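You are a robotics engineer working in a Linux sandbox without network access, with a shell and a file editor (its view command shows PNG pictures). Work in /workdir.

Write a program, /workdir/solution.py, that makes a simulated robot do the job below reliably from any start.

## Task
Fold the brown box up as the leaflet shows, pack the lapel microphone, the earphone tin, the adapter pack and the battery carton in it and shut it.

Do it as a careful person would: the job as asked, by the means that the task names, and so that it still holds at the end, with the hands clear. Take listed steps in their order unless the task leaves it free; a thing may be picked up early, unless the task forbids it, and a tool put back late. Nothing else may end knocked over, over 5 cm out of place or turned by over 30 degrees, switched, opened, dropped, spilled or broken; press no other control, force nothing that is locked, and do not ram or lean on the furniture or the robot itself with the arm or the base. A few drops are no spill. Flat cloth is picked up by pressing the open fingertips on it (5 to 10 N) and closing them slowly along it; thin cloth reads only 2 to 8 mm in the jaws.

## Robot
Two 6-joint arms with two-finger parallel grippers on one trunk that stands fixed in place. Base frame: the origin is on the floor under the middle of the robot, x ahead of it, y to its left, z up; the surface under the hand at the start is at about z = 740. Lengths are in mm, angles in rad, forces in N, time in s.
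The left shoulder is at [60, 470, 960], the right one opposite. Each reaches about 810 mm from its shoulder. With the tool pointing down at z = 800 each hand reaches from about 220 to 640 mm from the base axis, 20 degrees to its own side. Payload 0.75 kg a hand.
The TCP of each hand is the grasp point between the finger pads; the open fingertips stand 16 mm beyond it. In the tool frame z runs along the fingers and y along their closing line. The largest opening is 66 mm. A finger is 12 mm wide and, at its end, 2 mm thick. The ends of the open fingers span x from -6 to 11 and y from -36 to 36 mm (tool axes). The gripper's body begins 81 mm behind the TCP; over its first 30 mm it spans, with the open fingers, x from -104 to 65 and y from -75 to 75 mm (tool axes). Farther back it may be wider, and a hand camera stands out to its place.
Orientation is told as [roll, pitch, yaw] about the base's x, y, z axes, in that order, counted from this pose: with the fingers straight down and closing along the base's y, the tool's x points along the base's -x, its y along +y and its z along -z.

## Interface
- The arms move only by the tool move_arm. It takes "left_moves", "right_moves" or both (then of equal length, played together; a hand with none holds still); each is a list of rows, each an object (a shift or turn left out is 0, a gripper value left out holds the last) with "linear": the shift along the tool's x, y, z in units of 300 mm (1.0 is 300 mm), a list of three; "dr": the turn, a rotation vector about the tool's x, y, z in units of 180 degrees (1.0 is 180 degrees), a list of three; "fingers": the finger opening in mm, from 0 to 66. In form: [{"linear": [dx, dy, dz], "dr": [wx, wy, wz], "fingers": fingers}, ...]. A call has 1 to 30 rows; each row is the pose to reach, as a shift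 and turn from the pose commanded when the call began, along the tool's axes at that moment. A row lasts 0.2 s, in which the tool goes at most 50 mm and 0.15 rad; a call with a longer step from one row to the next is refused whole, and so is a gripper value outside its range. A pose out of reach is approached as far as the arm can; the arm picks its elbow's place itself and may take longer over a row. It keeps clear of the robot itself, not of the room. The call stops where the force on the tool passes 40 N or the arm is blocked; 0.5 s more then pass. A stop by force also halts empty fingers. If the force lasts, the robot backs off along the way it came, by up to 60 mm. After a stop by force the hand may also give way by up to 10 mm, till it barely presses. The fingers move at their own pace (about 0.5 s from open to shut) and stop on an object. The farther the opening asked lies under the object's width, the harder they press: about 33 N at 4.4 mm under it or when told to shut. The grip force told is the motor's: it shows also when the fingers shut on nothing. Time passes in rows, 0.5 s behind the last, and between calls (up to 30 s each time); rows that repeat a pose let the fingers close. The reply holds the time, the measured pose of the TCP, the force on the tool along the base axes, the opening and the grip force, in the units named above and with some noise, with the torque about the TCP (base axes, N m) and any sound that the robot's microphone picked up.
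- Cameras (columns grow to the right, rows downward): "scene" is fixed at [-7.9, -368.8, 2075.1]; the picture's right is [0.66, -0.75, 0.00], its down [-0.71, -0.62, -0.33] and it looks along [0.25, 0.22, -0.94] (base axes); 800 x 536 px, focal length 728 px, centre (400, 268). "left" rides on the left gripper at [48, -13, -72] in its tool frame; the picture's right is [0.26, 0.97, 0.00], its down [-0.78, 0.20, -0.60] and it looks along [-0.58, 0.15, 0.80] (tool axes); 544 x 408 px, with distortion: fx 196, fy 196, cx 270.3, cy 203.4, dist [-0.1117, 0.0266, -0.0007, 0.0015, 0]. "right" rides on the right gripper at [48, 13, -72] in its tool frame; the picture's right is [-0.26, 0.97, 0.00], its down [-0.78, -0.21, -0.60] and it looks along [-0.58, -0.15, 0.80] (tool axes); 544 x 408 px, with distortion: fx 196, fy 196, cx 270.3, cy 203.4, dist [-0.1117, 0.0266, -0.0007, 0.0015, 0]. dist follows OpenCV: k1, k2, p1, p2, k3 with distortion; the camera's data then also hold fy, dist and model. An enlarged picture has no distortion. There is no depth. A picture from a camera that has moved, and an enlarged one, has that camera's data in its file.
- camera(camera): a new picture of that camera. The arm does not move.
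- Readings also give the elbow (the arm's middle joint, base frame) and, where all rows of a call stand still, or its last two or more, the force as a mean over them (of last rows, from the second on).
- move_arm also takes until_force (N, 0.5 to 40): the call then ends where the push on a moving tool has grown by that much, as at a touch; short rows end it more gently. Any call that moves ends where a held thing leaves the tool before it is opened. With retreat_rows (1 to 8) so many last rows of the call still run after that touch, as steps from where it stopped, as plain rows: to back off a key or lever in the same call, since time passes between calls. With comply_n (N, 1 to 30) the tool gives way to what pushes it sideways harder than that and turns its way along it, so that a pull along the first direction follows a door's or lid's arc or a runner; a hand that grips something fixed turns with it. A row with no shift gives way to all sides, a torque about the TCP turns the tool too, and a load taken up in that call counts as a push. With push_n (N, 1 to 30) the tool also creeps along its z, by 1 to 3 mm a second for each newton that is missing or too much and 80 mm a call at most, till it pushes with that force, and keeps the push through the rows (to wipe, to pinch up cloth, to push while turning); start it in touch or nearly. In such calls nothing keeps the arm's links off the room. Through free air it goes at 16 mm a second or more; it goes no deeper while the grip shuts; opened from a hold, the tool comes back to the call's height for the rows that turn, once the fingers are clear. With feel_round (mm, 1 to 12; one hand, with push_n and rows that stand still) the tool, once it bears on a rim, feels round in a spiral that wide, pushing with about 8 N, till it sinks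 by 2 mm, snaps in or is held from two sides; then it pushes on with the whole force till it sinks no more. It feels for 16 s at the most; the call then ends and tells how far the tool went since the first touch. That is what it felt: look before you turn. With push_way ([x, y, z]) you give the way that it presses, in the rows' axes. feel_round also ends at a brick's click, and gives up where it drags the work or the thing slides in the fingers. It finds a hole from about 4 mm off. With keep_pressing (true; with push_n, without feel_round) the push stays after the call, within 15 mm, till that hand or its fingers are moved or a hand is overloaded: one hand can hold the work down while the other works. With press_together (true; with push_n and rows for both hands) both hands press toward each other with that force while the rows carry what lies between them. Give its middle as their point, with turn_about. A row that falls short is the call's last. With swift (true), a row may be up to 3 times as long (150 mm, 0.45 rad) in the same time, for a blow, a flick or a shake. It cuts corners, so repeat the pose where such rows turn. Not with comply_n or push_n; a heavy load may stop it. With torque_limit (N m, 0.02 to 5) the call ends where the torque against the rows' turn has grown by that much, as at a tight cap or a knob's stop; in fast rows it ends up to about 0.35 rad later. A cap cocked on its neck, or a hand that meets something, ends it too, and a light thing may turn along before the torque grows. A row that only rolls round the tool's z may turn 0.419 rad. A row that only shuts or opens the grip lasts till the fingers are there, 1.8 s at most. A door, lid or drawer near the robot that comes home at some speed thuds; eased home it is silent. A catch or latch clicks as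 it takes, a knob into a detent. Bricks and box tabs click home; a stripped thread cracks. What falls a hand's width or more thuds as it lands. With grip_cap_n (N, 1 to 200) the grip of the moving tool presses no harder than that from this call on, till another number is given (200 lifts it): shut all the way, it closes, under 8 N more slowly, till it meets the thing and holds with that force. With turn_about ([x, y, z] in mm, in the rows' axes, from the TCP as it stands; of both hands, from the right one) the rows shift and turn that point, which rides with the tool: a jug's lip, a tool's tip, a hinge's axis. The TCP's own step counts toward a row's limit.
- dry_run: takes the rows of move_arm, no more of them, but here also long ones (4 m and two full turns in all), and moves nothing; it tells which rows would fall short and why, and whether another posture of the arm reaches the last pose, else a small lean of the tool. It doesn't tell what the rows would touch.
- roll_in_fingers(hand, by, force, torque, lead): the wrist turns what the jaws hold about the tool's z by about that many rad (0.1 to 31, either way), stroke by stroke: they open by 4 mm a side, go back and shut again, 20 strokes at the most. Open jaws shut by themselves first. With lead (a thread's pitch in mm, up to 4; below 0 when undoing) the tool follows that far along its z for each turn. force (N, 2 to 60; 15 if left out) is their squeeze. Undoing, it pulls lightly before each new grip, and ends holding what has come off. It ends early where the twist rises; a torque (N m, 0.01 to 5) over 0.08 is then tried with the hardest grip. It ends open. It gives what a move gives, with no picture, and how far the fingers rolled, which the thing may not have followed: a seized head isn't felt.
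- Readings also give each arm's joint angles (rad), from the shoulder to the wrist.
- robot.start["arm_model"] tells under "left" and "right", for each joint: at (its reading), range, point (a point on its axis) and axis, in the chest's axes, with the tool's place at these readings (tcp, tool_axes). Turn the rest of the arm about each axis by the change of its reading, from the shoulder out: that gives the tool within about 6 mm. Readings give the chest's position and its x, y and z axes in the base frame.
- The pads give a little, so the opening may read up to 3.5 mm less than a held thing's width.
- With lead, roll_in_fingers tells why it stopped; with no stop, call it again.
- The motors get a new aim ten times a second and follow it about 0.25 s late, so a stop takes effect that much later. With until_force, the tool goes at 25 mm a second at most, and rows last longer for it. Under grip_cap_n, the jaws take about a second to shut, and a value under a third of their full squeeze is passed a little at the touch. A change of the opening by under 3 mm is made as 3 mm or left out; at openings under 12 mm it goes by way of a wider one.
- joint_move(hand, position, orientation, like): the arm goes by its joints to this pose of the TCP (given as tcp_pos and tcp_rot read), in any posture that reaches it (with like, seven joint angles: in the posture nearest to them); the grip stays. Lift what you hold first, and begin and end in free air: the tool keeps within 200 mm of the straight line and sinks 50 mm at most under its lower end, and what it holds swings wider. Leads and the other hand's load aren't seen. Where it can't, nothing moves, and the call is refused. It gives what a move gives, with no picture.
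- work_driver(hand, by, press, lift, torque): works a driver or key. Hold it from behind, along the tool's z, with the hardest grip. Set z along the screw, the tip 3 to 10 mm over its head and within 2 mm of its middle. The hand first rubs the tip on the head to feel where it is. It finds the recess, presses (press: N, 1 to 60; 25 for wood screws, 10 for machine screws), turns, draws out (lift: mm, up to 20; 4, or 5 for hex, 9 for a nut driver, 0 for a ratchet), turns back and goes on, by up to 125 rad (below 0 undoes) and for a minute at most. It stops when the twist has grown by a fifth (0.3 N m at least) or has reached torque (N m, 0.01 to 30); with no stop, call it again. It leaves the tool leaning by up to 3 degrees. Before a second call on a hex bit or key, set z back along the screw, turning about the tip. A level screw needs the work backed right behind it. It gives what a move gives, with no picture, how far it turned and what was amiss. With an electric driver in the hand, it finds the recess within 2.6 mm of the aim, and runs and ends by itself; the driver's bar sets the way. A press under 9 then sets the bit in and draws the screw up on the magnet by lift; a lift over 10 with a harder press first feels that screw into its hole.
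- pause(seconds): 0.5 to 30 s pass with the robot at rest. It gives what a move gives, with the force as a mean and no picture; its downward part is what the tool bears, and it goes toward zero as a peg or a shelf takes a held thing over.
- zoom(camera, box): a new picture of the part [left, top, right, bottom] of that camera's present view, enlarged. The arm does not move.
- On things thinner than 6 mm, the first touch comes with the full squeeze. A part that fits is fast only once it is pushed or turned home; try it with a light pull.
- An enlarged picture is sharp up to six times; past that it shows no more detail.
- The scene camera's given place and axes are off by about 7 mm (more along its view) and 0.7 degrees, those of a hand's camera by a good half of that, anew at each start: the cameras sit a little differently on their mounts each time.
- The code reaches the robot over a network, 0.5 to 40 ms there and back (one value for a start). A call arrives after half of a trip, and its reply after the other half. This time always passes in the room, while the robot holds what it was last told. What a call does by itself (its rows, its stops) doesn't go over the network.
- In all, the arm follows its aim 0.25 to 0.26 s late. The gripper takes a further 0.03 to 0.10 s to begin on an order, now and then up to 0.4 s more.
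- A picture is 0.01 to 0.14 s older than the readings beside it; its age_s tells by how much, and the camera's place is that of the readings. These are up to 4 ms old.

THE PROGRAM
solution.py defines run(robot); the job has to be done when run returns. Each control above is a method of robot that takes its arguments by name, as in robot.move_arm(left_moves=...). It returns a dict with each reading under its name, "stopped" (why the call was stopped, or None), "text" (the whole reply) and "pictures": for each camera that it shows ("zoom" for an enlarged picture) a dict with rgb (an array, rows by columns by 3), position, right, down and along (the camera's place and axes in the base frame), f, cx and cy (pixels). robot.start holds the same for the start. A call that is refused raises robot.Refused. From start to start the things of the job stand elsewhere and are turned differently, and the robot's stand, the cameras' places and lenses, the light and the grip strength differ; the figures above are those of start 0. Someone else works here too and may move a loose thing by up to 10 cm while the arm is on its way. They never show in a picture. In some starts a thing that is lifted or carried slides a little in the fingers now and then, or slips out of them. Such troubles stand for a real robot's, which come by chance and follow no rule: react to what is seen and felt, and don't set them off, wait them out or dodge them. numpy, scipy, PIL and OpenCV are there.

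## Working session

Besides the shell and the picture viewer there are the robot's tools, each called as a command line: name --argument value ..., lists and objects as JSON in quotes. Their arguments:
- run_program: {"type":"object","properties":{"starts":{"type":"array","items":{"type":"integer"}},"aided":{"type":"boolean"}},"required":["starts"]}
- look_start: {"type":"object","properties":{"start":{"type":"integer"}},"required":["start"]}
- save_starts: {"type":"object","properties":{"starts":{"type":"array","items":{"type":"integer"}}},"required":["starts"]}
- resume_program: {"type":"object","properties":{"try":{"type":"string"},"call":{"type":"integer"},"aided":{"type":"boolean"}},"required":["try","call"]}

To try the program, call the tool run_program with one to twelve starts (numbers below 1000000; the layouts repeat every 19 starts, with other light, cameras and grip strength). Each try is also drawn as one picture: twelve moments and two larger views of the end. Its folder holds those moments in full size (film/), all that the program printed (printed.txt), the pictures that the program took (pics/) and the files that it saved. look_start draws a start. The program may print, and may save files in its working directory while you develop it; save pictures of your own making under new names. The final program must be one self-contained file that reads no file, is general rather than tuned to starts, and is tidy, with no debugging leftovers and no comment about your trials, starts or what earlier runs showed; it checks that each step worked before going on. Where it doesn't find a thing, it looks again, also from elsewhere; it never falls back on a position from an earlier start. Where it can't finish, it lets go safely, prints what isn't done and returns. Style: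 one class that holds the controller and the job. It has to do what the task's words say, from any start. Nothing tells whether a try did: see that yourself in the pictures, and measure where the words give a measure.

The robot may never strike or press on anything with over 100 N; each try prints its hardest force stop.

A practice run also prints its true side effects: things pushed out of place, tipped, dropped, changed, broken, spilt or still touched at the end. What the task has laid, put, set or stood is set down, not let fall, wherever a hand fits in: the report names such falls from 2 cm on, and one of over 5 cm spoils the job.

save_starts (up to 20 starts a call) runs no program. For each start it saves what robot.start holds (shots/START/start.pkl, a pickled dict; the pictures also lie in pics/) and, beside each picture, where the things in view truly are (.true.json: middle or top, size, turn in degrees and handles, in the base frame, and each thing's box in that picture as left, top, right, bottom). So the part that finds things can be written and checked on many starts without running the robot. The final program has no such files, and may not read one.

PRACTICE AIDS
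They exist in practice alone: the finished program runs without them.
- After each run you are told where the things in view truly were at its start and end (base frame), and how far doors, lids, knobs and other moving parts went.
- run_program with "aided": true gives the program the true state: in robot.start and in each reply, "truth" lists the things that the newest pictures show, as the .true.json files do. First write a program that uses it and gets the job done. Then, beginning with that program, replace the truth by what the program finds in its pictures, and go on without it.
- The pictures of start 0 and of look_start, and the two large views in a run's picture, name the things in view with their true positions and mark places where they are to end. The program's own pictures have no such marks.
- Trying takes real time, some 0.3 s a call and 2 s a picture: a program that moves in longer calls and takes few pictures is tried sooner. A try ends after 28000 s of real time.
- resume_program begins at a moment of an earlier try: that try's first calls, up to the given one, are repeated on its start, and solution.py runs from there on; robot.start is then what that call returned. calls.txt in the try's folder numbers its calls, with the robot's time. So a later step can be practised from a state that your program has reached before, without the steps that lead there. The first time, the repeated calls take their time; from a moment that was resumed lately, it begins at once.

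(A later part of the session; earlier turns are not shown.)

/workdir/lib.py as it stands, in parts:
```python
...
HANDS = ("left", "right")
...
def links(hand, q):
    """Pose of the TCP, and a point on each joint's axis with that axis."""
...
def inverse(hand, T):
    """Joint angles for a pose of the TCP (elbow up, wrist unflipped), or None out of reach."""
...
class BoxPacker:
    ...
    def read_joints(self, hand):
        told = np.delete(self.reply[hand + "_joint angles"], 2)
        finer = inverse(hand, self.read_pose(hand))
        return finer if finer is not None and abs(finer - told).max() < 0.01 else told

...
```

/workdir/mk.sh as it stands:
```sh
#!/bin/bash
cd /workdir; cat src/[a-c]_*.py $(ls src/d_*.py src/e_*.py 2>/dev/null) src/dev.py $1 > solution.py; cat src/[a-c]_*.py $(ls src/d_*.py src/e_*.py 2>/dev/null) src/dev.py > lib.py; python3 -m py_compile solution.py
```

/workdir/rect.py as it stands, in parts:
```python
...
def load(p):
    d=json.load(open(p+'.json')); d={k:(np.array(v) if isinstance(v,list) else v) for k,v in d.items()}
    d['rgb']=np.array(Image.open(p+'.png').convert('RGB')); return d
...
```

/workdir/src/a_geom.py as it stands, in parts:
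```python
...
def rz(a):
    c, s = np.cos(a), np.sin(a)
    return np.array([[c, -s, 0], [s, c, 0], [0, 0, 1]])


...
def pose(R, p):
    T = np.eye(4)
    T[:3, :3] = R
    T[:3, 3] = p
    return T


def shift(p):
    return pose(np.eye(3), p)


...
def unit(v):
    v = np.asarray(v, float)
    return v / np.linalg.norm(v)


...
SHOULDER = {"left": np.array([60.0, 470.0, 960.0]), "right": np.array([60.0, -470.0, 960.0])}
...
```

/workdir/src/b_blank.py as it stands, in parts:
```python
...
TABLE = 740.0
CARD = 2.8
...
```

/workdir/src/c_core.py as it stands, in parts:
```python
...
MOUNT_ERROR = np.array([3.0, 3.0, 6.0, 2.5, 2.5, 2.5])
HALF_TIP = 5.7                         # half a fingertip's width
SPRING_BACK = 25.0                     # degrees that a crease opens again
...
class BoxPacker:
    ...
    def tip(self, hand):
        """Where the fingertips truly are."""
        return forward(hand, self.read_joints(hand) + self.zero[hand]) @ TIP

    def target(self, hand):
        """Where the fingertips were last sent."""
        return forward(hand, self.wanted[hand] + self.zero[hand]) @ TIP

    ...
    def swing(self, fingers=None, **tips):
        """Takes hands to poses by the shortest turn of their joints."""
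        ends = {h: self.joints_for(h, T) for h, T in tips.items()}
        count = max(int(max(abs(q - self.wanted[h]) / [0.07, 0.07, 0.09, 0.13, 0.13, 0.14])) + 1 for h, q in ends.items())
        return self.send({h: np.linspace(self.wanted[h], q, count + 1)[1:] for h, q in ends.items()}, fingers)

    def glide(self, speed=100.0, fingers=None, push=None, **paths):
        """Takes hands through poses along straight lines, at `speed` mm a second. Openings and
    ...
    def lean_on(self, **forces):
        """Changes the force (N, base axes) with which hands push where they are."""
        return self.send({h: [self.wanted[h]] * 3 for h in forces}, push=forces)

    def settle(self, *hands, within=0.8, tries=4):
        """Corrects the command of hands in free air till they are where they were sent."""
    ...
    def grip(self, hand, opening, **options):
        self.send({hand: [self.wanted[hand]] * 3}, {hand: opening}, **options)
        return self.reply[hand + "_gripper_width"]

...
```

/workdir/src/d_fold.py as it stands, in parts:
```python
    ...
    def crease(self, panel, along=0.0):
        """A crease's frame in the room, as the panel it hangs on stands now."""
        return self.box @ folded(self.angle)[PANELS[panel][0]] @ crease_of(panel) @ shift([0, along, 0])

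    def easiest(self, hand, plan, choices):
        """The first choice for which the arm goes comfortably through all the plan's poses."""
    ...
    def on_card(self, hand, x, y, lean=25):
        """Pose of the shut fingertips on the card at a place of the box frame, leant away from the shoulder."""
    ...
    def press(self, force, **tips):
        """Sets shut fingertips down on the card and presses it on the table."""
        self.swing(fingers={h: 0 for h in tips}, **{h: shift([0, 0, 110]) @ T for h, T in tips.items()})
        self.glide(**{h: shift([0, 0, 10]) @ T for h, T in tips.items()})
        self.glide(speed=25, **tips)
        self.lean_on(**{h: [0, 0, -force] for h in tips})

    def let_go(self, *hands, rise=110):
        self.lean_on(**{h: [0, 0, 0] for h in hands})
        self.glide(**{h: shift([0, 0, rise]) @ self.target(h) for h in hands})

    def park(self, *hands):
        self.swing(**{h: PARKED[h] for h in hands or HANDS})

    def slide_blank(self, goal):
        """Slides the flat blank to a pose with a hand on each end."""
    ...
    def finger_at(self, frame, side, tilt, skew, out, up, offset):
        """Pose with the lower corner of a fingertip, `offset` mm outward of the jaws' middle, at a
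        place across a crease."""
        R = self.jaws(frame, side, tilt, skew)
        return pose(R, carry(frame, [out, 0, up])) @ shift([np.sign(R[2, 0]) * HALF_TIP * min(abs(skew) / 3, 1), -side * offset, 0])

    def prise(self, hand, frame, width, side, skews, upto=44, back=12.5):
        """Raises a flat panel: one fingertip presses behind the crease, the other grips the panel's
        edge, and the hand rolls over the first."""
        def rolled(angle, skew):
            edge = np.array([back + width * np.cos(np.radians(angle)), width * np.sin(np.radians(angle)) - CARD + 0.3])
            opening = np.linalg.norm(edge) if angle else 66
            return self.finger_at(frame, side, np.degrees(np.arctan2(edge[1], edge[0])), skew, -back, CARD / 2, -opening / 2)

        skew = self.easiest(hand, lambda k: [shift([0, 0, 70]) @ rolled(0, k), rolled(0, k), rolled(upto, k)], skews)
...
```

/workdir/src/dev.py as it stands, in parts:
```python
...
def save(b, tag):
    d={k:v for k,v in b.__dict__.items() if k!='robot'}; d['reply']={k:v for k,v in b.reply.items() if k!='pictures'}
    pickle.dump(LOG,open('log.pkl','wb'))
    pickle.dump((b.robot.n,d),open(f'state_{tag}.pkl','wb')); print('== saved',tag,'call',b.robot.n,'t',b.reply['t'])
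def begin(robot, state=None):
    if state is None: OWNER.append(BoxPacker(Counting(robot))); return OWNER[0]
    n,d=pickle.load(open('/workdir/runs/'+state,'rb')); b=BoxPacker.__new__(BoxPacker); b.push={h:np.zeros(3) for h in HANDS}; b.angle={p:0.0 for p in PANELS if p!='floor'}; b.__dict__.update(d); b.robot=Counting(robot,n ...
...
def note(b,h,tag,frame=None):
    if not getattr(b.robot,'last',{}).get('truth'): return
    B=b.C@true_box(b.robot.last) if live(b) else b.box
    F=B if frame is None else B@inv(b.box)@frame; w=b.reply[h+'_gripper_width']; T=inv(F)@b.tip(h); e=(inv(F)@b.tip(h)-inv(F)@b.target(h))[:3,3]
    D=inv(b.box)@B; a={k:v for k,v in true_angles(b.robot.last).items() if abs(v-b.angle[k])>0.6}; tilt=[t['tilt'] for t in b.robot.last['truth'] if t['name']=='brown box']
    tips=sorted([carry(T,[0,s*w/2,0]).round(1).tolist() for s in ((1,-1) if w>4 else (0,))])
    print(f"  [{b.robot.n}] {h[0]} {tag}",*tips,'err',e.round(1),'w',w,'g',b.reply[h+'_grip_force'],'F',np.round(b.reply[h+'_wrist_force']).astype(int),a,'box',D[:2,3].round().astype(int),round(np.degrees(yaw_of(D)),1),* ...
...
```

```bash
cd /workdir; python3 - <<'EOF'
s=open('src/d_fold.py').read()
a=s.index("    def prise(")
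s=s[:a]+'''    def prise(self, hand, frame, width, upto=44, back=12.5):
        """Raises a flat panel: one fingertip presses behind the crease, the other grips the panel's
        edge, and the hand rolls over the first."""
        def rolled(angle, style):
            side, first, last = style
            edge = np.array([back + width * np.cos(np.radians(angle)), width * np.sin(np.radians(angle)) - CARD + 0.3])
            opening = np.linalg.norm(edge) if angle else 66
            return self.finger_at(frame, side, np.degrees(np.arctan2(edge[1], edge[0])), first + (last - first) * angle / upto,
                                  -back, CARD / 2, -opening / 2)

        skews = range(-40, 41, 10)
        styles = sorted(((side, a, b) for side in (1, -1) for a in skews for b in skews),
                        key=lambda k: 2 * abs(k[1]) + abs(k[1] - k[2]) + 8 * self.turned_in(hand, rolled(0, (k[0], 0, 0))))
        style = self.easiest(hand, lambda k: [shift([0, 0, 70]) @ rolled(0, k)] + [rolled(a, k) for a in np.linspace(0, upto, 6)], styles)
        start = rolled(0, style)
        self.swing(fingers={hand: 66}, **{hand: shift([0, 0, 70]) @ start})
        self.glide(**{hand: shift([0, 0, 9]) @ start})
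        self.glide(speed=15, **{hand: shift([0, 0, 3]) @ start})
        self.settle(hand)
        self.glide(speed=15, **{hand: start})
        self.lean_on(**{hand: [0, 0, -16]})
        self.note(hand, "down", frame)
        self.grip(hand, 0, grip_cap_n=14)
        self.note(hand, "shut", frame)
        self.glide(speed=40, **{hand: [rolled(a, style) for a in np.linspace(1, 24, 5)]})
        self.note(hand, "24", frame)
        self.grip(hand, 0, grip_cap_n=7)
        self.note(hand, "cap", frame)
        for a in np.arange(34, upto + 1, 10):
            self.glide(speed=40, **{hand: [rolled(a - 5, style), rolled(a, style)]})
            self.note(hand, a, frame)
        self.glide(speed=40, push={hand: [0, 0, -8]}, **{hand: [rolled(a, style) for a in np.linspace(upto, upto - SPRING_BACK + 3, 5)]})
        self.note(hand, "back", frame)
        self.lean_on(**{hand: [0, 0, 0]})
        self.grip(hand, 66, grip_cap_n=200)
        self.note(hand, "open", frame)
        self.glide(**{hand: self.target(hand) @ shift([0, 0, -70])})

    def turned_in(self, hand, tip):
        """How much a hand's small camera faces away from its own shoulder, from -1 to 1."""
        return tip[:3, 0] @ unit(tip[:3, 3] - SHOULDER[hand])

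'''
open('src/d_fold.py','w').write(s)
EOF
cat > e6.py <<'EOF'
def run(robot):
    b=begin(robot,'005_start14/state_cal.pkl')
    b.see('flat')
    b.slide_blank(pose(rz(0),[430,90,TABLE])); b.park(); b.see('slid'); save(b,'slid')
    b.prise('left',b.crease('near side',-40),49,upto=54); b.park('left'); b.see('near')
    b.prise('left',b.crease('far side',65),49,upto=54); b.park('left'); b.see('far')
    save(b,'prised')
EOF
./mk.sh e6.py; python3 mock.py e6.py
```

```text
RESUME 005_start14 31
  easiest left 15 8.2
  easiest right 25 6.4
  easiest left (-1, 0, 0) 7.9
  easiest left (1, -10, -10) 2.5
MOCK {'left q5': (15.6, 36), 'left lim': (10.1, 31), 'left elbow': (36.4, 26), 'left stand': (52.4, (11, 'rail')), 'left table': (34.7, (37, 'rail')), 'right q5': (20.2, 3), 'right lim': (20.8, 6), 'right elbow': (61.2, 8), 'right stand': (115.6, (2, 'rail')), 'right table': (54.9, (3, 'cam')), 'hands': (117.3, (6, 'rail', 'd405'))}
```

resume_program --try "005_start14" --call 31 --aided true

```text
start 14: the program ran to its end; ended at 149 s after 53 calls; force stops 0; side effects: none; picture: runs/013_start14/film.png
truly, at the start (base frame, mm): brown box middle [427.0, 28.0, 741.0], turned -6.0 degrees; lapel microphone middle [560.0, -266.0, 754.0], turned -80.0 degrees; brown box inside top [427.0, 30.0, 743.0], turned -6.0 degrees; earphone tin middle [480.0, -276.0, 754.0], turned -83.0 degrees; adapter pack middle [405.0, -284.0, 754.0], turned -86.0 degrees; battery carton middle [339.0, -292.0, 753.0], turned -79.0 degrees; goods tray middle [453.0, -279.0, 745.0], turned -83.0 degrees; brown box left side middle [307.0, 42.0, 741.0], turned to 0.0 degrees (shut 90.0, open 0.0); brown box left front ear middle [294.0, -75.0, 741.0], turned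 to -0.0 degrees (shut 90.0, open 0.0); brown box front wall middle [414.0, -87.0, 741.0], turned to -0.0 degrees (shut 90.0, open 0.0); brown box inner wall middle [408.0, -142.0, 741.0], turned to 0.0 degrees (shut 90.0, open 0.0); brown box wall top middle [411.0, -115.0, 741.0], turned to -0.0 degrees (shut 90.0, open 0.0); brown box left back ear middle [320.0, 157.0, 741.0], turned to 0.0 degrees (shut 90.0, open 0.0); brown box back wall middle [440.0, 144.0, 741.0], turned to -0.0 degrees (shut 90.0, open 0.0); brown box right side middle [548.0, 14.0, 741.0], turned to 0.0 degrees (shut 90.0, open 0.0); brown box right front ear middle [534.0, -102.0, 741.0], turned to -0.0 degrees (shut 90.0, open 0.0)
truly, at the end (base frame, mm): brown box middle [447.0, 84.0, 741.0], turned 1.0 degrees; lapel microphone middle [560.0, -266.0, 754.0], turned -80.0 degrees; brown box inside top [447.0, 86.0, 743.0], turned 1.0 degrees; earphone tin middle [480.0, -276.0, 754.0], turned -83.0 degrees; adapter pack middle [405.0, -284.0, 754.0], turned -86.0 degrees; battery carton middle [339.0, -292.0, 753.0], turned -79.0 degrees; brown box lid flap middle [439.0, 418.0, 742.0], turned to 0.4 degrees (shut 90.0, open 0.0); brown box left lid wing middle [331.0, 312.0, 742.0], turned to 0.7 degrees (shut 90.0, open 0.0); brown box lid middle [442.0, 312.0, 742.0], turned to -0.0 degrees (shut 90.0, open 0.0); goods tray middle [453.0, -279.0, 745.0], turned -83.0 degrees; brown box left back ear middle [326.0, 197.0, 752.0], turned to 0.1 degrees (shut 90.0, open 0.0); brown box right lid wing middle [553.0, 317.0, 742.0], turned to 0.4 degrees (shut 90.0, open 0.0); brown box back wall middle [444.0, 201.0, 742.0], turned to 0.0 degrees (shut 90.0, open 0.0)
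truly, parts that move: brown box left side turns from 90 (shut) to 0 (open) degrees: 0 at the start, 0 to 55.1 on the way, 25.7 at the end; brown box left front ear turns from 90 (shut) to 0 (open) degrees: -0 at the start, -0 to 0.2 on the way, 0.2 at the end; brown box front wall turns from 90 (shut) to 0 (open) degrees: -0 at the start, -0 to 0.4 on the way, 0.2 at the end; brown box inner wall turns from 90 (shut) to 0 (open) degrees: 0 at the start, 0 to 0 on the way, -0 at the end; brown box wall top turns from 90 (shut) to 0 (open) degrees: -0 at the start, -0 to -0 on the way, -0 at the end; brown box left back ear turns from 90 (shut) to 0 (open) degrees: 0 at the start, 0 to 0.1 on the way, 0.1 at the end; brown box back wall turns from 90 (shut) to 0 (open) degrees: -0 at the start, -0 to 0.2 on the way, 0 at the end; brown box right side turns from 90 (shut) to 0 (open) degrees: 0 at the start, 0 to 40.1 on the way, 16.5 at the end
 0] -0.0
  [53] l 24 [-12.8, -0.2, 1.2] [44.7, -0.0, 18.2] err [ 2.8 -0.3 -0.4] w 60.0 g 11.8 F [-12  11  32] {'near side': 24.2} box [-3  0] -0.1
  [54] l cap [-12.6, -0.1, 1.2] [44.9, 0.1, 18.4] err [ 2.8 -0.2 -0.3] w 60.0 g 8.0 F [-11  11  31] {'near side': 24.4} box [-3  0] -0.1
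  [55] l 34 [-12.5, -0.3, 1.4] [41.2, -0.1, 25.6] err [ 3.1 -0.4 -0.3] w 58.9 g 5.2 F [-11   9  30] {'near side': 34.2} box [-3  0] -0.1
  [56] l 44 [-12.8, -0.6, 1.5] [35.6, -0.5, 32.5] err [ 2.8 -0.4 -0.2] w 57.4 g 7.4 F [-12  10  33] {'near side': 44.7} box [-3  0] -0.0
  [57] l 54 [-12.8, -0.7, 1.6] [28.9, -0.6, 38.1] err [ 2.5 -0.4 -0.1] w 55.4 g 5.8 F [-11   9  31] {'near side': 55.1} box [-3  0] 0.0
  [58] l back [-9.4, -0.1, 1.8] [41.9, -0.5, 24.4] err [ 3.3  0.7 -0. ] w 56.0 g 6.7 F [ 2 -3 11] {'near side': 31.8} box [-1 -1] 0.1
STOP stopped in row 3 (left hand): the held thing left the tool; the commanded pose is now the measured one []
  [60] l open [-8.2, -1.9, 1.7] [51.1, -1.5, 27.5] err [1.4 1.4 1.3] w 64.7 g 0.0 F [ 2 -3  6] {'near side': 26.0} box [ 5 -2] 0.6
SEE 63 near [444.  83.] 0.9 {'near wing': 0.7}
  easiest left (1, -20, -10) 2.3
  [72] l down [-10.9, -5.5, 1.5] [54.5, -4.9, -0.9] err [ 1.1  0.2 -1.7] w 65.5 g 0.1 F [-3  2 24] {} box [0 0] -0.1
  [73] l shut [-10.7, -5.5, 1.5] [48.1, -4.9, -0.8] err [-0.4  0.  -1.7] w 58.9 g 11.7 F [ 1  1 27] {} box [1 0] -0.1
  [74] l 24 [-8.8, -5.0, 2.1] [43.7, -4.9, 17.9] err [ 0.6  2.1 -1.6] w 54.8 g 10.5 F [13 -7 16] {'far side': 22.9, 'near side': 25.9} box [-1  1] 0.3
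  [75] l cap [-7.6, -5.3, 2.1] [44.0, -5.4, 17.7] err [ 0.4  2.7 -1.7] w 53.9 g 6.8 F [11 -7 16] {'far side': 22.4, 'near side': 25.9} box [-2  2] 0.4
  [76] l 34 [-8.0, -5.6, 2.3] [40.2, -5.6, 24.6] err [ 0.5  2.5 -1.6] w 53.1 g 5.2 F [ 9 -5 18] {'far side': 31.1, 'near side': 25.9} box [-2  2] 0.4
  [77] l 44 [-8.1, -6.1, 2.2] [35.7, -6.1, 30.7] err [ 0.8  2.1 -1.7] w 52.2 g 5.6 F [ 8 -6 15] {'far side': 40.1, 'near side': 25.9} box [-2  2] 0.5
  [78] l 54 [-8.2, -6.3, 2.3] [13.7, -6.7, 21.3] err [-6.1  1.8 -8.9] w 29.0 g 0.0 F [-1  0 15] {'far side': 16.5, 'near side': 25.9} box [-1  2] 0.6
  [79] l back [-7.4, -5.7, 2.1] err [-11.4  -0.5 -12.3] w 0.0 g 0.1 F [-10   6   7] {'far side': 16.5, 'near side': 25.8} box [10  0] -0.1
  [81] l open [-13.4, -5.2, 3.0] [46.4, -5.3, 29.7] err [3.5 0.5 2. ] w 65.5 g 0.0 F [0 1 1] {'far side': 16.5, 'near side': 25.7} box [1 0] -0.1
SEE 84 far [445.  84.] 1.0 {'near wing': 0.7}
== saved prised call 84 t 148.7
```

```bash
cd /workdir; head -12 runs/013_start14/printed.txt; cat >> src/dev.py <<'EOF'
import builtins, sys
if os.getcwd()!='/workdir':
    _out=open('out.txt','w')
    def print(*a,**k): builtins.print(*a,**k,file=_out,flush=True)
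EOF
cat > last.sh <<'EOF'
#!/bin/bash
cd /workdir; d=$(ls -d runs/* | tail -1); echo $d; grep -v easiest $d/out.txt | cut -c1-${1:-230}
EOF
chmod +x last.sh
cat >> src/d_fold.py <<'EOF'
    def sweep(self, hand, frame, width, start, upto, force=6.0):
        """Hooks the outer fingertip behind a panel that stands `start` degrees off the table and
        takes it round its crease."""
        def behind(angle, style, gap=0.0):
            side, tilt, skew = style
            a, face = np.radians(angle), np.radians(FINGER_RAKE - tilt)
            along, normal = np.array([np.cos(a), np.sin(a)]), np.array([np.sin(a), -np.cos(a)])
            edge = width * along + CARD / 2 * normal
            under = edge - min(13, edge[1] - 3) * np.array([np.sin(face), np.cos(face)])
            tip = under + normal * max(0, CARD / 2 - under @ normal) if a + face < np.pi / 2 else (width - 13) * along + CARD / 2 * normal
            return self.finger_at(frame, side, tilt, skew, tip[0] + gap, tip[1], 33)

        def path(style):
            return [shift([0, 0, 80]) @ behind(start, style, 8), behind(start, style, 8)] + [behind(a, style) for a in (start, 60, 90, upto)]

        styles = sorted(((side, tilt, skew) for side in (1, -1) for tilt in (-20, -15, -10, -5, 0, 5) for skew in range(-40, 41, 10)),
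                        key=lambda k: 3 * k[1] + abs(k[2] - 20 * np.sign(frame[:3, 1] @ (frame[:3, 3] - SHOULDER[hand]))) + 8 * self.turned_in(hand, behind(0, (k[0], 0, 0))))
        style = self.easiest(hand, path, styles)
        self.swing(fingers={hand: 66}, **{hand: path(style)[0]})
        self.glide(**{hand: path(style)[1]})
        self.settle(hand)
        self.note(hand, "behind", frame)
        self.glide(speed=30, **{hand: behind(start, style)})
        self.note(hand, "touch", frame)
        return behind, style

EOF
sed -i 's/^HALF_TIP = /FINGER_RAKE = 6.0                      # degrees that a finger'"'"'s inner face leans back\nHALF_TIP = /' src/c_core.py
cat > e7.py <<'EOF'
def run(robot):
    b=begin(robot,'013_start14/state_prised.pkl'); b.angle.update({'near side':25.7,'far side':16.5})
    b.press(14,right=b.on_card('right',-35,-35,35)); b.note('right','hold')
    fr=b.crease('near side',-45); h='left'
    behind,style=b.sweep(h,fr,49,25.7,140)
    def go(a0,a1,f=5,speed=40):
        A=np.linspace(a0,a1,int(abs(a1-a0)/8)+2)[1:]
        b.glide(speed=speed,left=[behind(a,style) for a in A],push={h:[fr[:3,:3]@[-f*np.sin(np.radians(a)),0,f*np.cos(np.radians(a))] for a in A]}); b.note(h,a1,fr)
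    go(25.7,45); go(45,65); go(65,90); b.note('right','hold')
    go(90,45,0); 
    for top in (105,120,135,150):
        go(60,top); b.note('right','hold'); go(top,top-55,0)
    b.glide(left=shift([0,0,80])@b.target(h)); b.let_go('right'); b.park(); b.see('near'); save(b,'near')
EOF
./mk.sh e7.py; python3 mock.py e7.py
```

```text
SEE 32 flat [425.  27.] -6.9 {}
  easiest left 15 8.2
  easiest right 25 6.4
SEE 42 slid [439.  85.] 0.3 {'near wing': 0.7}
== saved slid call 42 t 77.3
  easiest left (-1, 0, 0) 5.9
  [51] l down [-13.0, 0.3, 1.7] [52.4, 0.5, -1.2] err [-0.6  0.2  0.2] w 65.5 g 0.0 F [ 2  0 27] {} box [0 0] -0.0
  [52] l shut [-12.4, 0.1, 1.3] [49.1, 0.2, -1.4] err [ 0.9  0.1 -0.1] w 61.5 g 12.7 F [ 2 -2 29] {} box [-3  0] -0.0
  [53] l 24 [-12.8, -0.2, 1.2] [44.7, -0.0, 18.2] err [ 2.8 -0.3 -0.4] w 60.0 g 11.8 F [-12  11  32] {'near side': 24.2} box [-3  0] -0.1
  [54] l cap [-12.6, -0.1, 1.2] [44.9, 0.1, 18.4] err [ 2.8 -0.2 -0.3] w 60.0 g 8.0 F [-11  11  31] {'near side': 24.4} box [-3  0] -0.1
  [55] l 34 [-12.5, -0.3, 1.4] [41.2, -0.1, 25.6] err [ 3.1 -0.4 -0.3] w 58.9 g 5.2 F [-11   9  30] {'near side': 34.2} box [-3  0] -0.1
  [56] l 44 [-12.8, -0.6, 1.5] [35.6, -0.5, 32.5] err [ 2.8 -0.4 -0.2] w 57.4 g 7.4 F [-12  10  33] {'near side': 44.7} box [-3  0] -0.0
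RESUME 013_start14 84
  easiest right 35 2.1
  easiest left (-1, -20, 10) 6.5
MOCK {'left q5': (21.0, 6), 'left lim': (39.1, 18), 'left elbow': (92.9, 18), 'left stand': (39.7, (6, 'rail')), 'left table': (76.0, (6, 'rail')), 'right q5': (16.0, 21), 'right lim': (20.3, 21), 'right elbow': (65.7, 22), 'right stand': (121.5, (1, 'rail')), 'right table': (39.0, (3, 'cam')), 'hands': (-5.3, (18, 'd405', 'd405'))}
```

resume_program --try "013_start14" --call 84 --aided true

```text
start 14: the program ran to its end; ended at 198 s after 28 calls; force stops 0; side effects: none; picture: runs/014_start14/film.png
truly, at the start (base frame, mm): brown box middle [427.0, 28.0, 741.0], turned -6.0 degrees; lapel microphone middle [560.0, -266.0, 754.0], turned -80.0 degrees; brown box inside top [427.0, 30.0, 743.0], turned -6.0 degrees; earphone tin middle [480.0, -276.0, 754.0], turned -83.0 degrees; adapter pack middle [405.0, -284.0, 754.0], turned -86.0 degrees; battery carton middle [339.0, -292.0, 753.0], turned -79.0 degrees; goods tray middle [453.0, -279.0, 745.0], turned -83.0 degrees; brown box left side middle [307.0, 42.0, 741.0], turned to 0.0 degrees (shut 90.0, open 0.0); brown box left front ear middle [294.0, -75.0, 741.0], turned to -0.0 degrees (shut 90.0, open 0.0); brown box front wall middle [414.0, -87.0, 741.0], turned to -0.0 degrees (shut 90.0, open 0.0); brown box inner wall middle [408.0, -142.0, 741.0], turned to 0.0 degrees (shut 90.0, open 0.0); brown box wall top middle [411.0, -115.0, 741.0], turned to -0.0 degrees (shut 90.0, open 0.0); brown box left back ear middle [320.0, 157.0, 741.0], turned to 0.0 degrees (shut 90.0, open 0.0); brown box back wall middle [440.0, 144.0, 741.0], turned to -0.0 degrees (shut 90.0, open 0.0); brown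 box right side middle [548.0, 14.0, 741.0], turned to 0.0 degrees (shut 90.0, open 0.0); brown box right front ear middle [534.0, -102.0, 741.0], turned to -0.0 degrees (shut 90.0, open 0.0)
truly, at the end (base frame, mm): brown box middle [453.0, 84.0, 741.0], turned -1.0 degrees; lapel microphone middle [560.0, -266.0, 754.0], turned -80.0 degrees; brown box inside top [453.0, 85.0, 743.0], turned -1.0 degrees; earphone tin middle [480.0, -276.0, 754.0], turned -83.0 degrees; adapter pack middle [405.0, -284.0, 754.0], turned -86.0 degrees; battery carton middle [339.0, -292.0, 753.0], turned -79.0 degrees; brown box lid flap middle [462.0, 417.0, 742.0], turned to 0.3 degrees (shut 90.0, open 0.0); brown box left lid wing middle [348.0, 317.0, 742.0], turned to 0.7 degrees (shut 90.0, open 0.0); brown box lid middle [459.0, 311.0, 742.0], turned to -0.0 degrees (shut 90.0, open 0.0); goods tray middle [453.0, -279.0, 745.0], turned -83.0 degrees; brown box left back ear middle [347.0, 202.0, 762.0], turned to 0.1 degrees (shut 90.0, open 0.0); brown box right lid wing middle [571.0, 311.0, 742.0], turned to 0.4 degrees (shut 90.0, open 0.0); brown box back wall middle [456.0, 200.0, 742.0], turned to 0.0 degrees (shut 90.0, open 0.0)
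truly, parts that move: brown box left side turns from 90 (shut) to 0 (open) degrees: 0 at the start, 0 to 102.3 on the way, 56.7 at the end; brown box left front ear turns from 90 (shut) to 0 (open) degrees: -0 at the start, -18.1 to 0.2 on the way, -5.6 at the end; brown box front wall turns from 90 (shut) to 0 (open) degrees: -0 at the start, -0 to 0.4 on the way, 0.1 at the end; brown box inner wall turns from 90 (shut) to 0 (open) degrees: 0 at the start, 0 to 0 on the way, -0 at the end; brown box wall top turns from 90 (shut) to 0 (open) degrees: -0 at the start, -0 to -0 on the way, -0 at the end; brown box left back ear turns from 90 (shut) to 0 (open) degrees: 0 at the start, 0 to 0.1 on the way, 0.1 at the end; brown box back wall turns from 90 (shut) to 0 (open) degrees: -0 at the start, -0 to 0.2 on the way, 0 at the end; brown box right side turns from 90 (shut) to 0 (open) degrees: 0 at the start, 0 to 40.1 on the way, 16.5 at the end
```

```bash
cd /workdir; ./last.sh
```

```text
runs/014_start14
  [88] r hold [-30.5, -37.9, 5.7] err [ 5.6 -0.6 -0.4] w 0.0 g 19.1 F [ -6 -10  30] {} box [1 2] -0.1
  [94] l behind [-12.3, 8.9, 31.1] [49.6, 8.8, 8.8] err [ 0.9  0.6 -0.6] w 65.8 g 0.1 F [ 2 -5 -5] {} box [1 2] -0.1
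  [95] l touch [-19.1, 9.2, 31.8] [42.7, 8.8, 9.3] err [1.9 0.9 0. ] w 65.8 g 0.0 F [-4  6  2] {} box [1 2] -0.0
  [96] l 45 [-32.3, 10.8, 46.8] [29.7, 10.1, 23.9] err [-2.2  2.   1.2] w 66.1 g 0.3 F [-2 -1 -9] {'near side': 46.9} box [2 3] -0.0
  [97] l 65 [-42.5, 10.8, 54.3] [19.5, 9.7, 31.6] err [ 0.8  1.9 -1.3] w 66.1 g 0.4 F [ -4   0 -10] {'near side': 62.7} box [2 3] -0.0
  [98] l 90 [-56.6, 10.6, 59.4] [5.6, 9.6, 36.9] err [ 1.9  1.6 -0.1] w 66.1 g 0.3 F [-10   8   3] {'near side': 84.2} box [2 3] -0.1
  [98] r hold [-30.7, -38.0, 5.6] err [ 6.1 -0.1 -0.5] w 0.0 g 18.3 F [-5 -6 31] {'near side': 84.2} box [2 3] -0.1
  [99] l 45 [-29.5, 8.3, 45.0] [32.4, 8.2, 22.6] err [ 0.3 -0.3 -0.4] w 65.8 g 0.5 F [ 0 -2  3] {'near side': 44.1} box [2 3] -0.1
  [100] l 105 [-64.1, 10.3, 58.6] [-2.0, 9.3, 35.9] err [ 3.7  1.3 -0.1] w 66.1 g 0.6 F [-12   8   7] {'near side': 96.1, 'near front ear': -9.9} box [2 3] -0.1
  [100] r hold [-30.6, -38.0, 5.5] err [ 6.2 -0.1 -0.6] w 0.0 g 18.8 F [-4 -6 30] {'near side': 96.1, 'near front ear': -9.9} box [2 3] -0.1
  [101] l 50 [-35.0, 9.5, 47.9] [27.0, 9.7, 25.7] err [-2.3  0.9 -0.3] w 65.8 g 0.0 F [ 1 -1  2] {'near side': 51.5, 'near front ear': -1.0} box [2 3] -0.2
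  [102] l 120 [-66.8, 13.1, 54.2] [-4.5, 11.6, 32.1] err [ 9.5  3.6 -1. ] w 66.1 g 0.5 F [-16  10  10] {'near side': 101.0, 'near front ear': -18.1} box [2 3] -0.2
  [102] r hold [-30.7, -38.0, 5.5] err [ 6.5  0.  -0.6] w 0.0 g 18.5 F [-3 -4 30] {'near side': 101.0, 'near front ear': -18.1} box [2 3] -0.2
  [103] l 65 [-41.8, 9.0, 52.6] [20.6, 8.7, 30.6] err [ 1.  -0.  -2.6] w 66.1 g 0.4 F [ 5 -8 -4] {'near side': 61.7, 'near front ear': -5.0} box [2 3] -0.2
  [104] l 135 [-65.7, 15.7, 46.5] [-3.4, 15.3, 24.6] err [14.9  7.6 -3.1] w 66.1 g 0.8 F [-18  10  14] {'near side': 101.7, 'near front ear': -17.1} box [5 1] -1.5
  [104] r hold [-30.5, -37.8, 5.4] err [ 8.1 -0.7 -0.7] w 0.0 g 19.0 F [-2 -5 28] {'near side': 101.7, 'near front ear': -17.1} box [5 1] -1.5
  [105] l 80 [-48.0, 8.8, 54.7] [14.3, 10.0, 32.6] err [ 0.5  0.7 -3.8] w 66.1 g 0.0 F [ 5 -8 -5] {'near side': 69.2, 'near front ear': -5.6} box [5 1] -1.6
  [106] l 150 [-64.7, 16.1, 39.0] [-2.1, 16.6, 17.8] err [19.3  9.2 -3. ] w 66.1 g 0.7 F [-17   9  15] {'near side': 102.3, 'near front ear': -15.9} box [7 0] -2.4
  [106] r hold [-30.4, -37.6, 5.5] err [ 9.9 -1.2 -0.6] w 0.0 g 18.4 F [-2 -4 29] {'near side': 102.3, 'near front ear': -15.9} box [7 0] -2.4
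  [107] l 95 [-51.5, 9.8, 54.5] [10.9, 12.0, 32.6] err [ 3.1  2.1 -4.6] w 66.1 g 0.1 F [ 4 -8 -7] {'near side': 75.1, 'near front ear': -5.6} box [7 0] -2.7
SEE 112 near [451.  83.] -1.8 {'near side': 25.7, 'near wing': 0.7, 'far side': 16.5}
== saved near call 112 t 197.6
```

```bash
cd /workdir; ls runs/014_start14/film; python3 - <<'EOF'
from PIL import Image
import glob
f=sorted(glob.glob('/workdir/runs/014_start14/film/*.png'))
a=Image.open(f[7]).crop((180,90,420,270)).resize((720,540),Image.LANCZOS); b=Image.open(glob.glob('/workdir/runs/014_start14/s_*')[0]).convert('RGB')
W=Image.new('RGB',(1520,540)); W.paste(a,(0,0)); W.paste(b,(720,0)); W.save('/workdir/tmp/a.png')
EOF
```

```text
00_58s.png
01_71s.png
02_77s.png
03_89s.png
04_101s.png
05_113s.png
06_120s.png
07_139s.png
08_157s.png
09_176s.png
10_187s.png
11_198s.png
```

View /workdir/tmp/a.png

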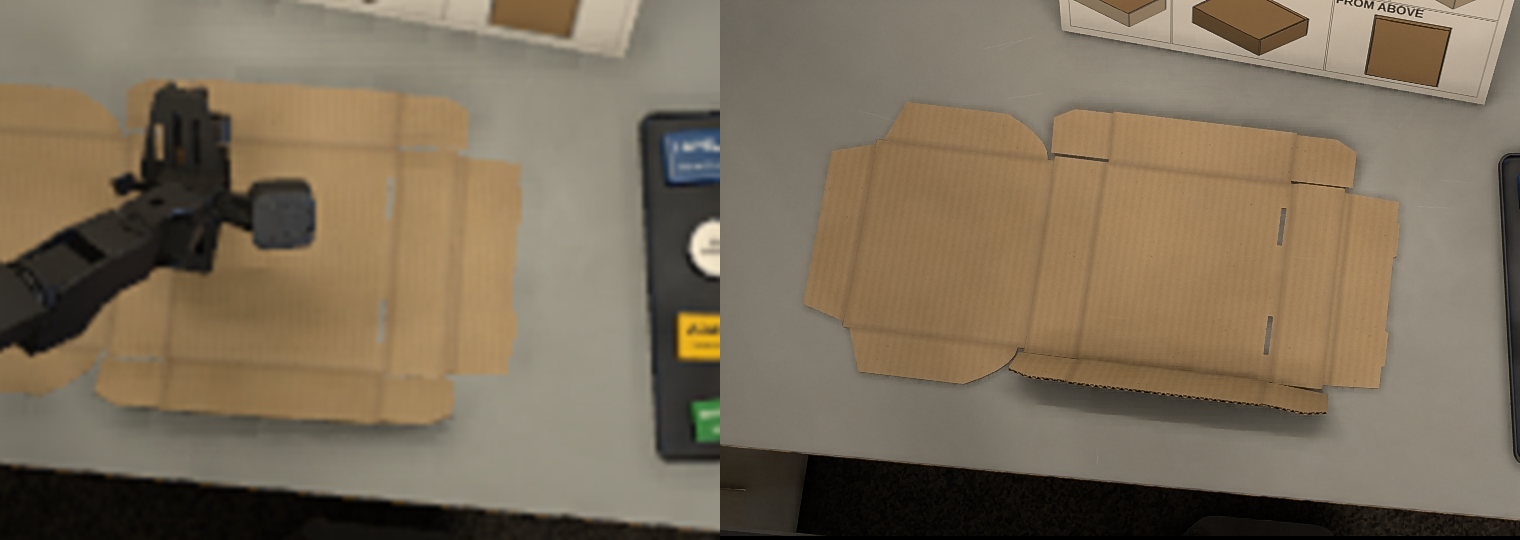

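```bash
cd /workdir; cat > an10.py <<'EOF'
from lib import *
import glob
D={h:[] for h in HANDS}
for f in sorted(glob.glob('runs/0*_start14/log.pkl')):
    for n,cmd,r in pickle.load(open(f,'rb')):
        if r['stopped']: continue
        for h in HANDS:
            b=BoxPacker.__new__(BoxPacker); b.reply=r; q=b.read_joints(h); qc=inverse(h,cmd[h])
            if qc is None or q[4]<0.3 or abs(qc-q).max()>0.2: continue
            T,P,A=links(h,q); Jv=np.cross(A,T[:3,3]-P)
            tau=Jv@np.array(r[h+'_wrist_force'])/1000+A@np.array(r[h+'_moment'])
            g=[np.cross(A,c-P)[:,2]/1000 for c in (P[2],P[3],T[:3,3])]
            g[0][2:]=0; g[1][3:]=0
            D[h].append((qc-q,tau,np.array(g)))
for h in HANDS:
    dq=np.array([d[0] for d in D[h]]); tau=np.array([d[1] for d in D[h]]); G=np.array([d[2] for d in D[h]]); print(h,len(dq))
    for j in range(6):
        X=np.c_[-tau[:,j],G[:,:,j],np.ones(len(dq))]; c=np.linalg.lstsq(X,dq[:,j],rcond=1e-4)[0]; res=dq[:,j]-X@c
        c2=np.linalg.lstsq(np.c_[dq[:,j],G[:,:,j],np.ones(len(dq))],-tau[:,j],rcond=1e-4)[0]
        print(j,'kp',round(1/c[0],1),'rev',round(c2[0],1),'grav',np.degrees(c[1:4]).round(2),'const',np.degrees(c[4]).round(2),'res deg',np.degrees(res.std()).round(3),'tau range',tau[:,j].min().round(2),tau[:,j].max().round(2))
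EOF
python3 an10.py
```

```text
left 141
0 kp 96.2 rev 10.2 grav [0. 0. 0.] const -0.29 res deg 1.333 tau range -1.73 3.42
1 kp 238.0 rev 116.2 grav [-10.42   9.27   1.66] const 2.91 res deg 1.104 tau range -15.67 4.69
2 kp 298.6 rev 43.8 grav [ 0.   -6.49  4.26] const -0.77 res deg 1.286 tau range -9.85 4.96
3 kp 107.6 rev 14.2 grav [ 0.    0.   -8.63] const -0.03 res deg 0.508 tau range -0.66 1.7
4 kp 381.7 rev 83.1 grav [ 0.    0.   -1.39] const -0.11 res deg 0.463 tau range -4.11 5.31
5 kp 21.8 rev 1.6 grav [0. 0. 0.] const -0.08 res deg 0.701 tau range -0.5 0.17
right 121
0 kp 167.0 rev 50.9 grav [0. 0. 0.] const 0.12 res deg 0.273 tau range -2.24 1.07
1 kp 277.6 rev 145.8 grav [ -4.3  -12.51  11.96] const -0.51 res deg 0.398 tau range -9.8 3.14
2 kp 726.9 rev 16.3 grav [ 0.   11.14 -9.99] const 0.42 res deg 0.652 tau range -4.65 2.28
3 kp 218.3 rev 2.9 grav [ 0.   0.  28.1] const -0.35 res deg 0.395 tau range -0.46 0.63
4 kp 361.2 rev 36.2 grav [ 0.   0.  10.7] const 0.21 res deg 0.281 tau range -1.4 1.55
5 kp 12.8 rev 1.3 grav [0. 0. 0.] const -0.22 res deg 0.52 tau range -0.1 0.1
```

```bash
cd /workdir; cat >> an10.py <<'EOF'
try:
    import matplotlib; matplotlib.use('Agg'); import matplotlib.pyplot as plt; have=True
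except Exception as e: have=False
print(have)
im=np.full((560,1560,3),255,np.uint8)
for i,h in enumerate(HANDS):
    dq=np.array([d[0] for d in D[h]]); tau=np.array([d[1] for d in D[h]]); G=np.array([d[2] for d in D[h]])
    for j in range(6):
        X=np.c_[-tau[:,j],G[:,:,j],np.ones(len(dq))]
        f=least_squares(lambda c:np.r_[np.degrees(dq[:,j])-X@c,0.02*c[1:4]],np.zeros(5),loss='cauchy',f_scale=0.1); c=f.x
        print(h,j,'kp',round(57.3/c[0],1),c[1:].round(2),'mad',np.median(abs(f.fun)).round(3))
        x=-tau[:,j]; y=np.degrees(dq[:,j]); sx=110/abs(x).max(); sy=120/np.percentile(abs(y),97)
        ox,oy=130+260*j,140+280*i; cv2.line(im,(ox-120,oy),(ox+120,oy),(200,200,200)); cv2.line(im,(ox,oy-130),(ox,oy+130),(200,200,200))
        for a,bb in zip(x,y):
            if abs(bb*sy)<138: cv2.circle(im,(int(ox+a*sx),int(oy-bb*sy)),2,(200,0,0),-1)
        cv2.putText(im,f'{h[0]}{j} x{abs(x).max():.1f} y{120/sy:.1f}',(ox-120,oy-120),0,0.45,(0,0,0))
Image.fromarray(im).save('tmp/a.png')
EOF
python3 an10.py | tail -13
```

```text
False
left 0 kp 121.5 [0. 0. 0. 0.] mad 0.208
left 1 kp 204.6 [-1.22  2.48 -0.58  0.44] mad 0.416
left 2 kp 308.2 [ 0.   -1.77  4.24  0.63] mad 0.218
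left 3 kp 72.1 [-0.   -0.   -4.89 -0.02] mad 0.25
left 4 kp 398.0 [ 0.    0.   -2.03 -0.01] mad 0.264
left 5 kp 259.3 [ 0.    0.    0.   -0.08] mad 0.346
right 0 kp 153.5 [0.   0.   0.   0.01] mad 0.071
right 1 kp 404.0 [-13.93 -47.38  45.84  -0.21] mad 0.116
right 2 kp 427.0 [  -0.    -31.31 -130.65  -48.18] mad 0.041
right 3 kp 249.0 [-0.   -0.   33.03 -0.49] mad 0.053
right 4 kp 2868.8 [-0.   -0.   13.67  0.35] mad 0.084
right 5 kp 59.3 [ 0.    0.    0.   -0.13] mad 0.324
```

View /workdir/tmp/a.png

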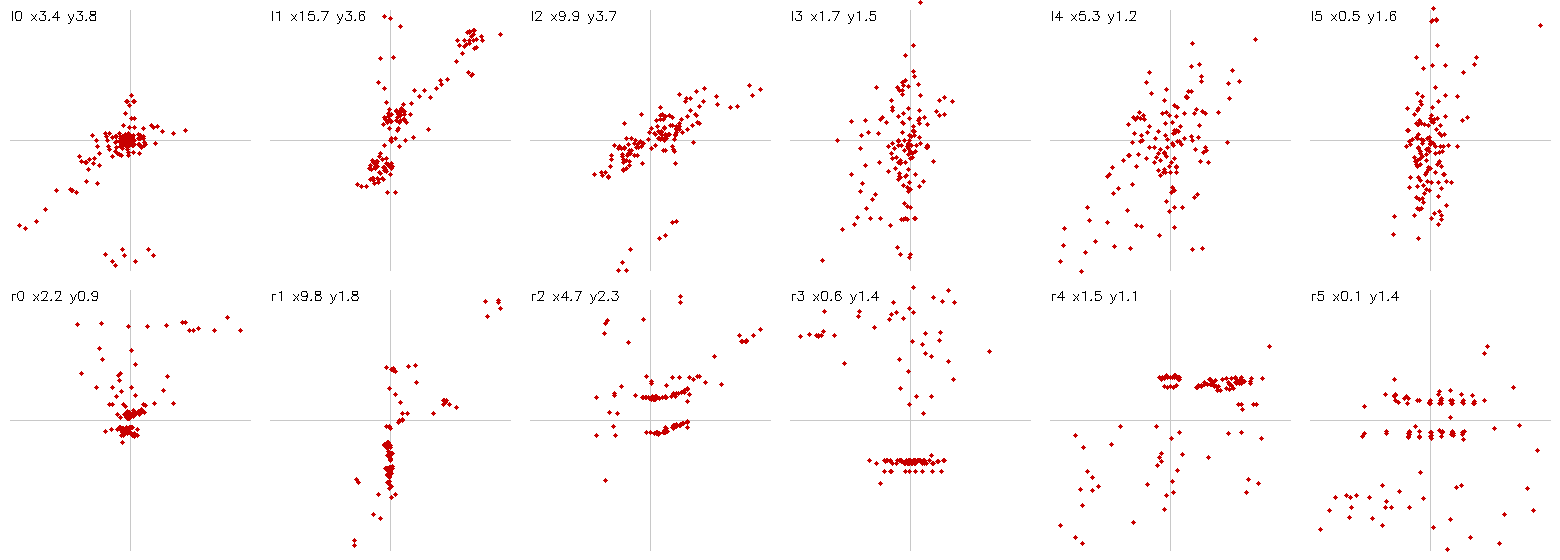

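```bash
cd /workdir; cat > an11.py <<'EOF'
from lib import *
import sys
for n,cmd,r in pickle.load(open(sys.argv[1]+'/log.pkl','rb')):
    h=sys.argv[2]
    b=BoxPacker.__new__(BoxPacker); b.reply=r; q=b.read_joints(h); qc=inverse(h,cmd[h])
    T,P,A=links(h,q); Jv=np.cross(A,T[:3,3]-P)
    tau=Jv@np.array(r[h+'_wrist_force'])/1000+A@np.array(r[h+'_moment'])
    print(n,r['t'],np.degrees(qc-q).round(1),(-tau).round(1),(cmd[h]-T)[:3,3].round(0),'STOP' if r['stopped'] else '')
EOF
python3 an11.py runs/013_start14 left
```

```text
33 63.1 [ 0.1  0.6 -0.9 -0.8  0.2  0.5] [-0.2 -0.1 -2.4 -0.1 -1.6 -0. ] [ 4. -1. -0.] 
34 64.8 [-0.2  0.8  0.1 -1.4 -0.3  1. ] [-0.3  2.   1.5  0.   0.3  0.1] [-0.  5. -6.] 
35 66.0 [-0.1  0.6  0.1 -1.5  0.3  1.1] [ 0.5  2.   1.5 -0.   0.3 -0.1] [-2.  4. -5.] 
36 67.1 [-0.2  1.6  0.5 -1.   0.8  0.5] [-0.2  6.7  4.4 -0.1  1.  -0. ] [ -9.   9. -15.] 
37 68.2 [-0.8  1.7  0.8 -1.1  1.   0.2] [-1.1  7.3  4.2 -0.3  1.1 -0. ] [ -9.  14. -16.] 
38 70.5 [-0.9  0.3  0.8 -2.4  0.5  1.8] [-0.6  3.9  4.6 -0.2  1.6 -0. ] [-5. 12. -6.] 
39 71.6 [-0.3 -0.7  0.1 -2.5  0.1  2. ] [-0.2 -0.3  0.9  0.   0.3  0.1] [3. 3. 4.] 
40 73.3 [-0.5 -0.9 -0.5 -0.5  0.4 -0.5] [-0.1 -2.6 -2.  -0.1 -0.3 -0.1] [5. 2. 8.] 
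41 77.3 [ 0.8  0.  -0.7 -1.4  0.6  0.9] [-0.1  0.3  2.3 -0.2  1.5 -0. ] [1. 1. 3.] 
43 81.5 [-0.1  1.1 -0.7 -0.5 -0.1 -0.1] [-0.2 -0.5 -2.3 -0.2 -1.5 -0. ] [ 3. -1. -5.] 
44 82.8 [-0.2  0.8  0.7 -0.4 -0.7 -0.2] [ 0.1  1.5  0.9 -0.  -0.  -0. ] [-1.  5. -9.] 
45 83.9 [-0.2  0.7  0.7 -0.4 -0.7 -0. ] [-0.3  1.5  1.4 -0.2  0.2 -0. ] [-1.  6. -8.] 
46 84.6 [-0.1  0.8  0.4 -0.7 -0.2  0.2] [ 0.3  1.5  1.3 -0.   0.2 -0.1] [-1.  6. -8.] 
47 85.4 [-0.   0.6 -0.2 -0.4  0.   0.6] [ 0.1 -0.6 -2.7 -0.  -1.4 -0. ] [ 1.  1. -4.] 
48 86.1 [ 0.  -0.7  0.  -0.1 -0.3  0.5] [ 0.1 -2.3 -1.7  0.1 -0.2  0. ] [ 2. -3.  5.] 
49 86.8 [ 0.1 -0.9  0.7 -0.  -0.6  0.3] [ 0.1 -0.7  2.   0.2  1.3  0.1] [-1. -0.  4.] 
50 87.7 [ 0.1  0.8  0.1 -0.   0.1  0.3] [-0.   2.9  2.3 -0.   0.3  0. ] [-3.  3. -6.] 
51 88.8 [ 0.2  3.1  1.1 -0.3  0.2  0.6] [ 0.3 11.6  6.  -0.1  0.1  0.1] [-13.  16. -27.] 
52 94.8 [-0.   3.1  1.  -0.1  0.1  0.3] [-0.1 13.   7.2  0.3  0.4  0.1] [-11.  16. -27.] 
53 97.1 [-0.6  3.   0.6 -0.4 -0.8 -0.8] [-1.2 11.3  0.6 -0.2 -3.9 -0. ] [ -4.  13. -25.] 
54 98.2 [-0.6  2.9  0.8 -0.5 -1.  -0.7] [-1.1 11.3  0.9 -0.2 -3.6 -0. ] [ -4.  13. -26.] 
55 99.5 [-0.7  3.2  0.2 -0.8 -0.7 -0.8] [-1.4 11.1  1.  -0.6 -4.  -0. ] [ -2.  13. -27.] 
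56 101.4 [-0.7  3.3  0.2 -1.1 -0.9 -0.5] [-1.3 12.1  1.  -1.  -5.1 -0.1] [ -1.  13. -28.] 
57 103.2 [-0.7  3.2  0.3 -1.5 -1.3 -0.3] [-1.5 11.3  1.  -1.4 -5.3 -0.1] [ -1.  13. -30.] 
58 105.5 [-0.4  0.3  1.2 -0.9 -1.5  0.3] [-0.1  5.4  3.1 -0.7 -0.3  0. ] [ 2.  7. -9.] 
59 107.2 [-0.  -0.5  0.2 -0.3 -0.4  0.2] [-1.  -0.2 -0.7 -0.1 -0.4  0. ] [ 2. -0.  3.] STOP
60 108.3 [-0.1  0.1  0.2 -0.4 -0.5 -0.3] [ 0.1  3.3  2.3 -0.3  0.1 -0.1] [ 2.  1. -2.] 
61 109.6 [-0.4 -1.3 -0.1 -0.2 -0.  -0.4] [-0.5 -2.2 -0.9 -0.   0.6  0. ] [ 5.  0. 10.] 
62 113.4 [ 1.4 -0.  -0.3 -1.5  0.   2. ] [ 0.   0.2  2.1 -0.1  1.   0. ] [ 1. -1.  1.] 
64 118.0 [ 0.1  0.5 -0.6 -0.1 -0.4 -0.2] [-1.2 -1.  -3.4  0.3 -3.   0. ] [ 2. -2. -1.] 
65 119.3 [ 0.1  0.5  0.2 -0.2 -0.3 -0.1] [-0.1  2.4  1.6 -0.3  0.3  0. ] [-2.  0. -6.] 
66 120.3 [ 0.1  0.4  0.  -0.1 -0.7 -0.3] [-0.1 -0.1 -2.1  0.3 -2.  -0. ] [ 1. -1. -4.] 
67 121.0 [ 0.2 -0.8 -0.2 -0.3 -0.2 -0.2] [-0.1 -2.1 -2.3  0.4 -1.1 -0. ] [ 3. -3. 10.] 
68 121.7 [ 0.2 -1.   0.2 -0.6 -0.   0. ] [ 1.3  0.   2.9 -0.1  2.8 -0.1] [ 1. -1.  9.] 
69 122.5 [ 0.2 -1.1 -0.5 -0.6 -0.2  0. ] [-0.1 -1.8 -1.4  0.2 -0.5 -0. ] [ 6. -3. 14.] 
70 123.2 [ 0.1 -1.2 -0.2 -0.5 -0.1 -0.3] [ 0.3 -1.6 -0.7  0.2  0.2 -0.1] [ 4. -2. 13.] 
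71 124.2 [ 0.1  0.4 -0.3 -0.5 -0.   0.4] [ 0.4  1.2  1.2 -0.2  0.5 -0.1] [ 0.  0. -3.] 
72 125.3 [ 0.   3.   1.4 -1.9  0.  -1. ] [ 0.  13.2  6.  -1.7 -0.7 -0.2] [-15.  13. -39.] 
73 131.2 [-0.1  3.1  1.  -1.8  0.  -1.2] [ 0.8 15.7  7.8 -1.7 -0.1 -0.2] [-14.  13. -39.] 
74 133.7 [ 0.4  1.9  1.6 -1.   0.6 -0.2] [ 0.4 11.7  9.9 -0.4  3.4 -0. ] [-17.   8. -29.] 
75 134.8 [ 0.4  2.   1.4 -1.   0.7 -0.1] [-0.  11.3  9.2 -0.6  3.  -0.1] [-17.   7. -29.] 
76 136.2 [ 0.4  1.9  1.7 -0.6  0.6  0.1] [ 0.7 11.6  8.9  0.   2.8 -0.1] [-18.   8. -30.] 
77 137.5 [ 0.4  1.8  1.9 -0.9  0.3  1. ] [-0.1 10.   8.1  0.5  2.3 -0. ] [-17.   9. -29.] 
78 139.1 [-0.   1.8  1.1  0.3 -0.1  0.2] [-0.3  8.2  4.5  0.5 -0.1  0. ] [-10.   9. -24.] 
79 141.4 [-0.5  0.9 -0.4 -0.5 -0.   0.7] [-0.3  1.7 -1.9 -0.  -1.3  0. ] [ 3.  5. -7.] 
80 142.5 [-0.  -0.6 -0.4 -1.  -0.2  1. ] [-0.4 -1.8 -1.9 -0.  -0.8  0. ] [ 6. -1.  9.] 
81 144.1 [ 0.4  0.  -0.2 -0.1  0.2  0.1] [ 0.7  0.8  0.5 -0.   0.3 -0.1] [-2. -3.  0.] 
82 145.4 [ 0.1 -1.1  0.4 -0.2 -0.1  0.1] [ 0.1 -1.1  2.4  0.   1.8  0. ] [ 0. -0.  9.] 
83 148.7 [ 1.1 -0.8  0.2 -0.8  0.7  1.7] [-0.   0.3  2.3 -0.   1.5  0. ] [-3. -3.  2.] 
```

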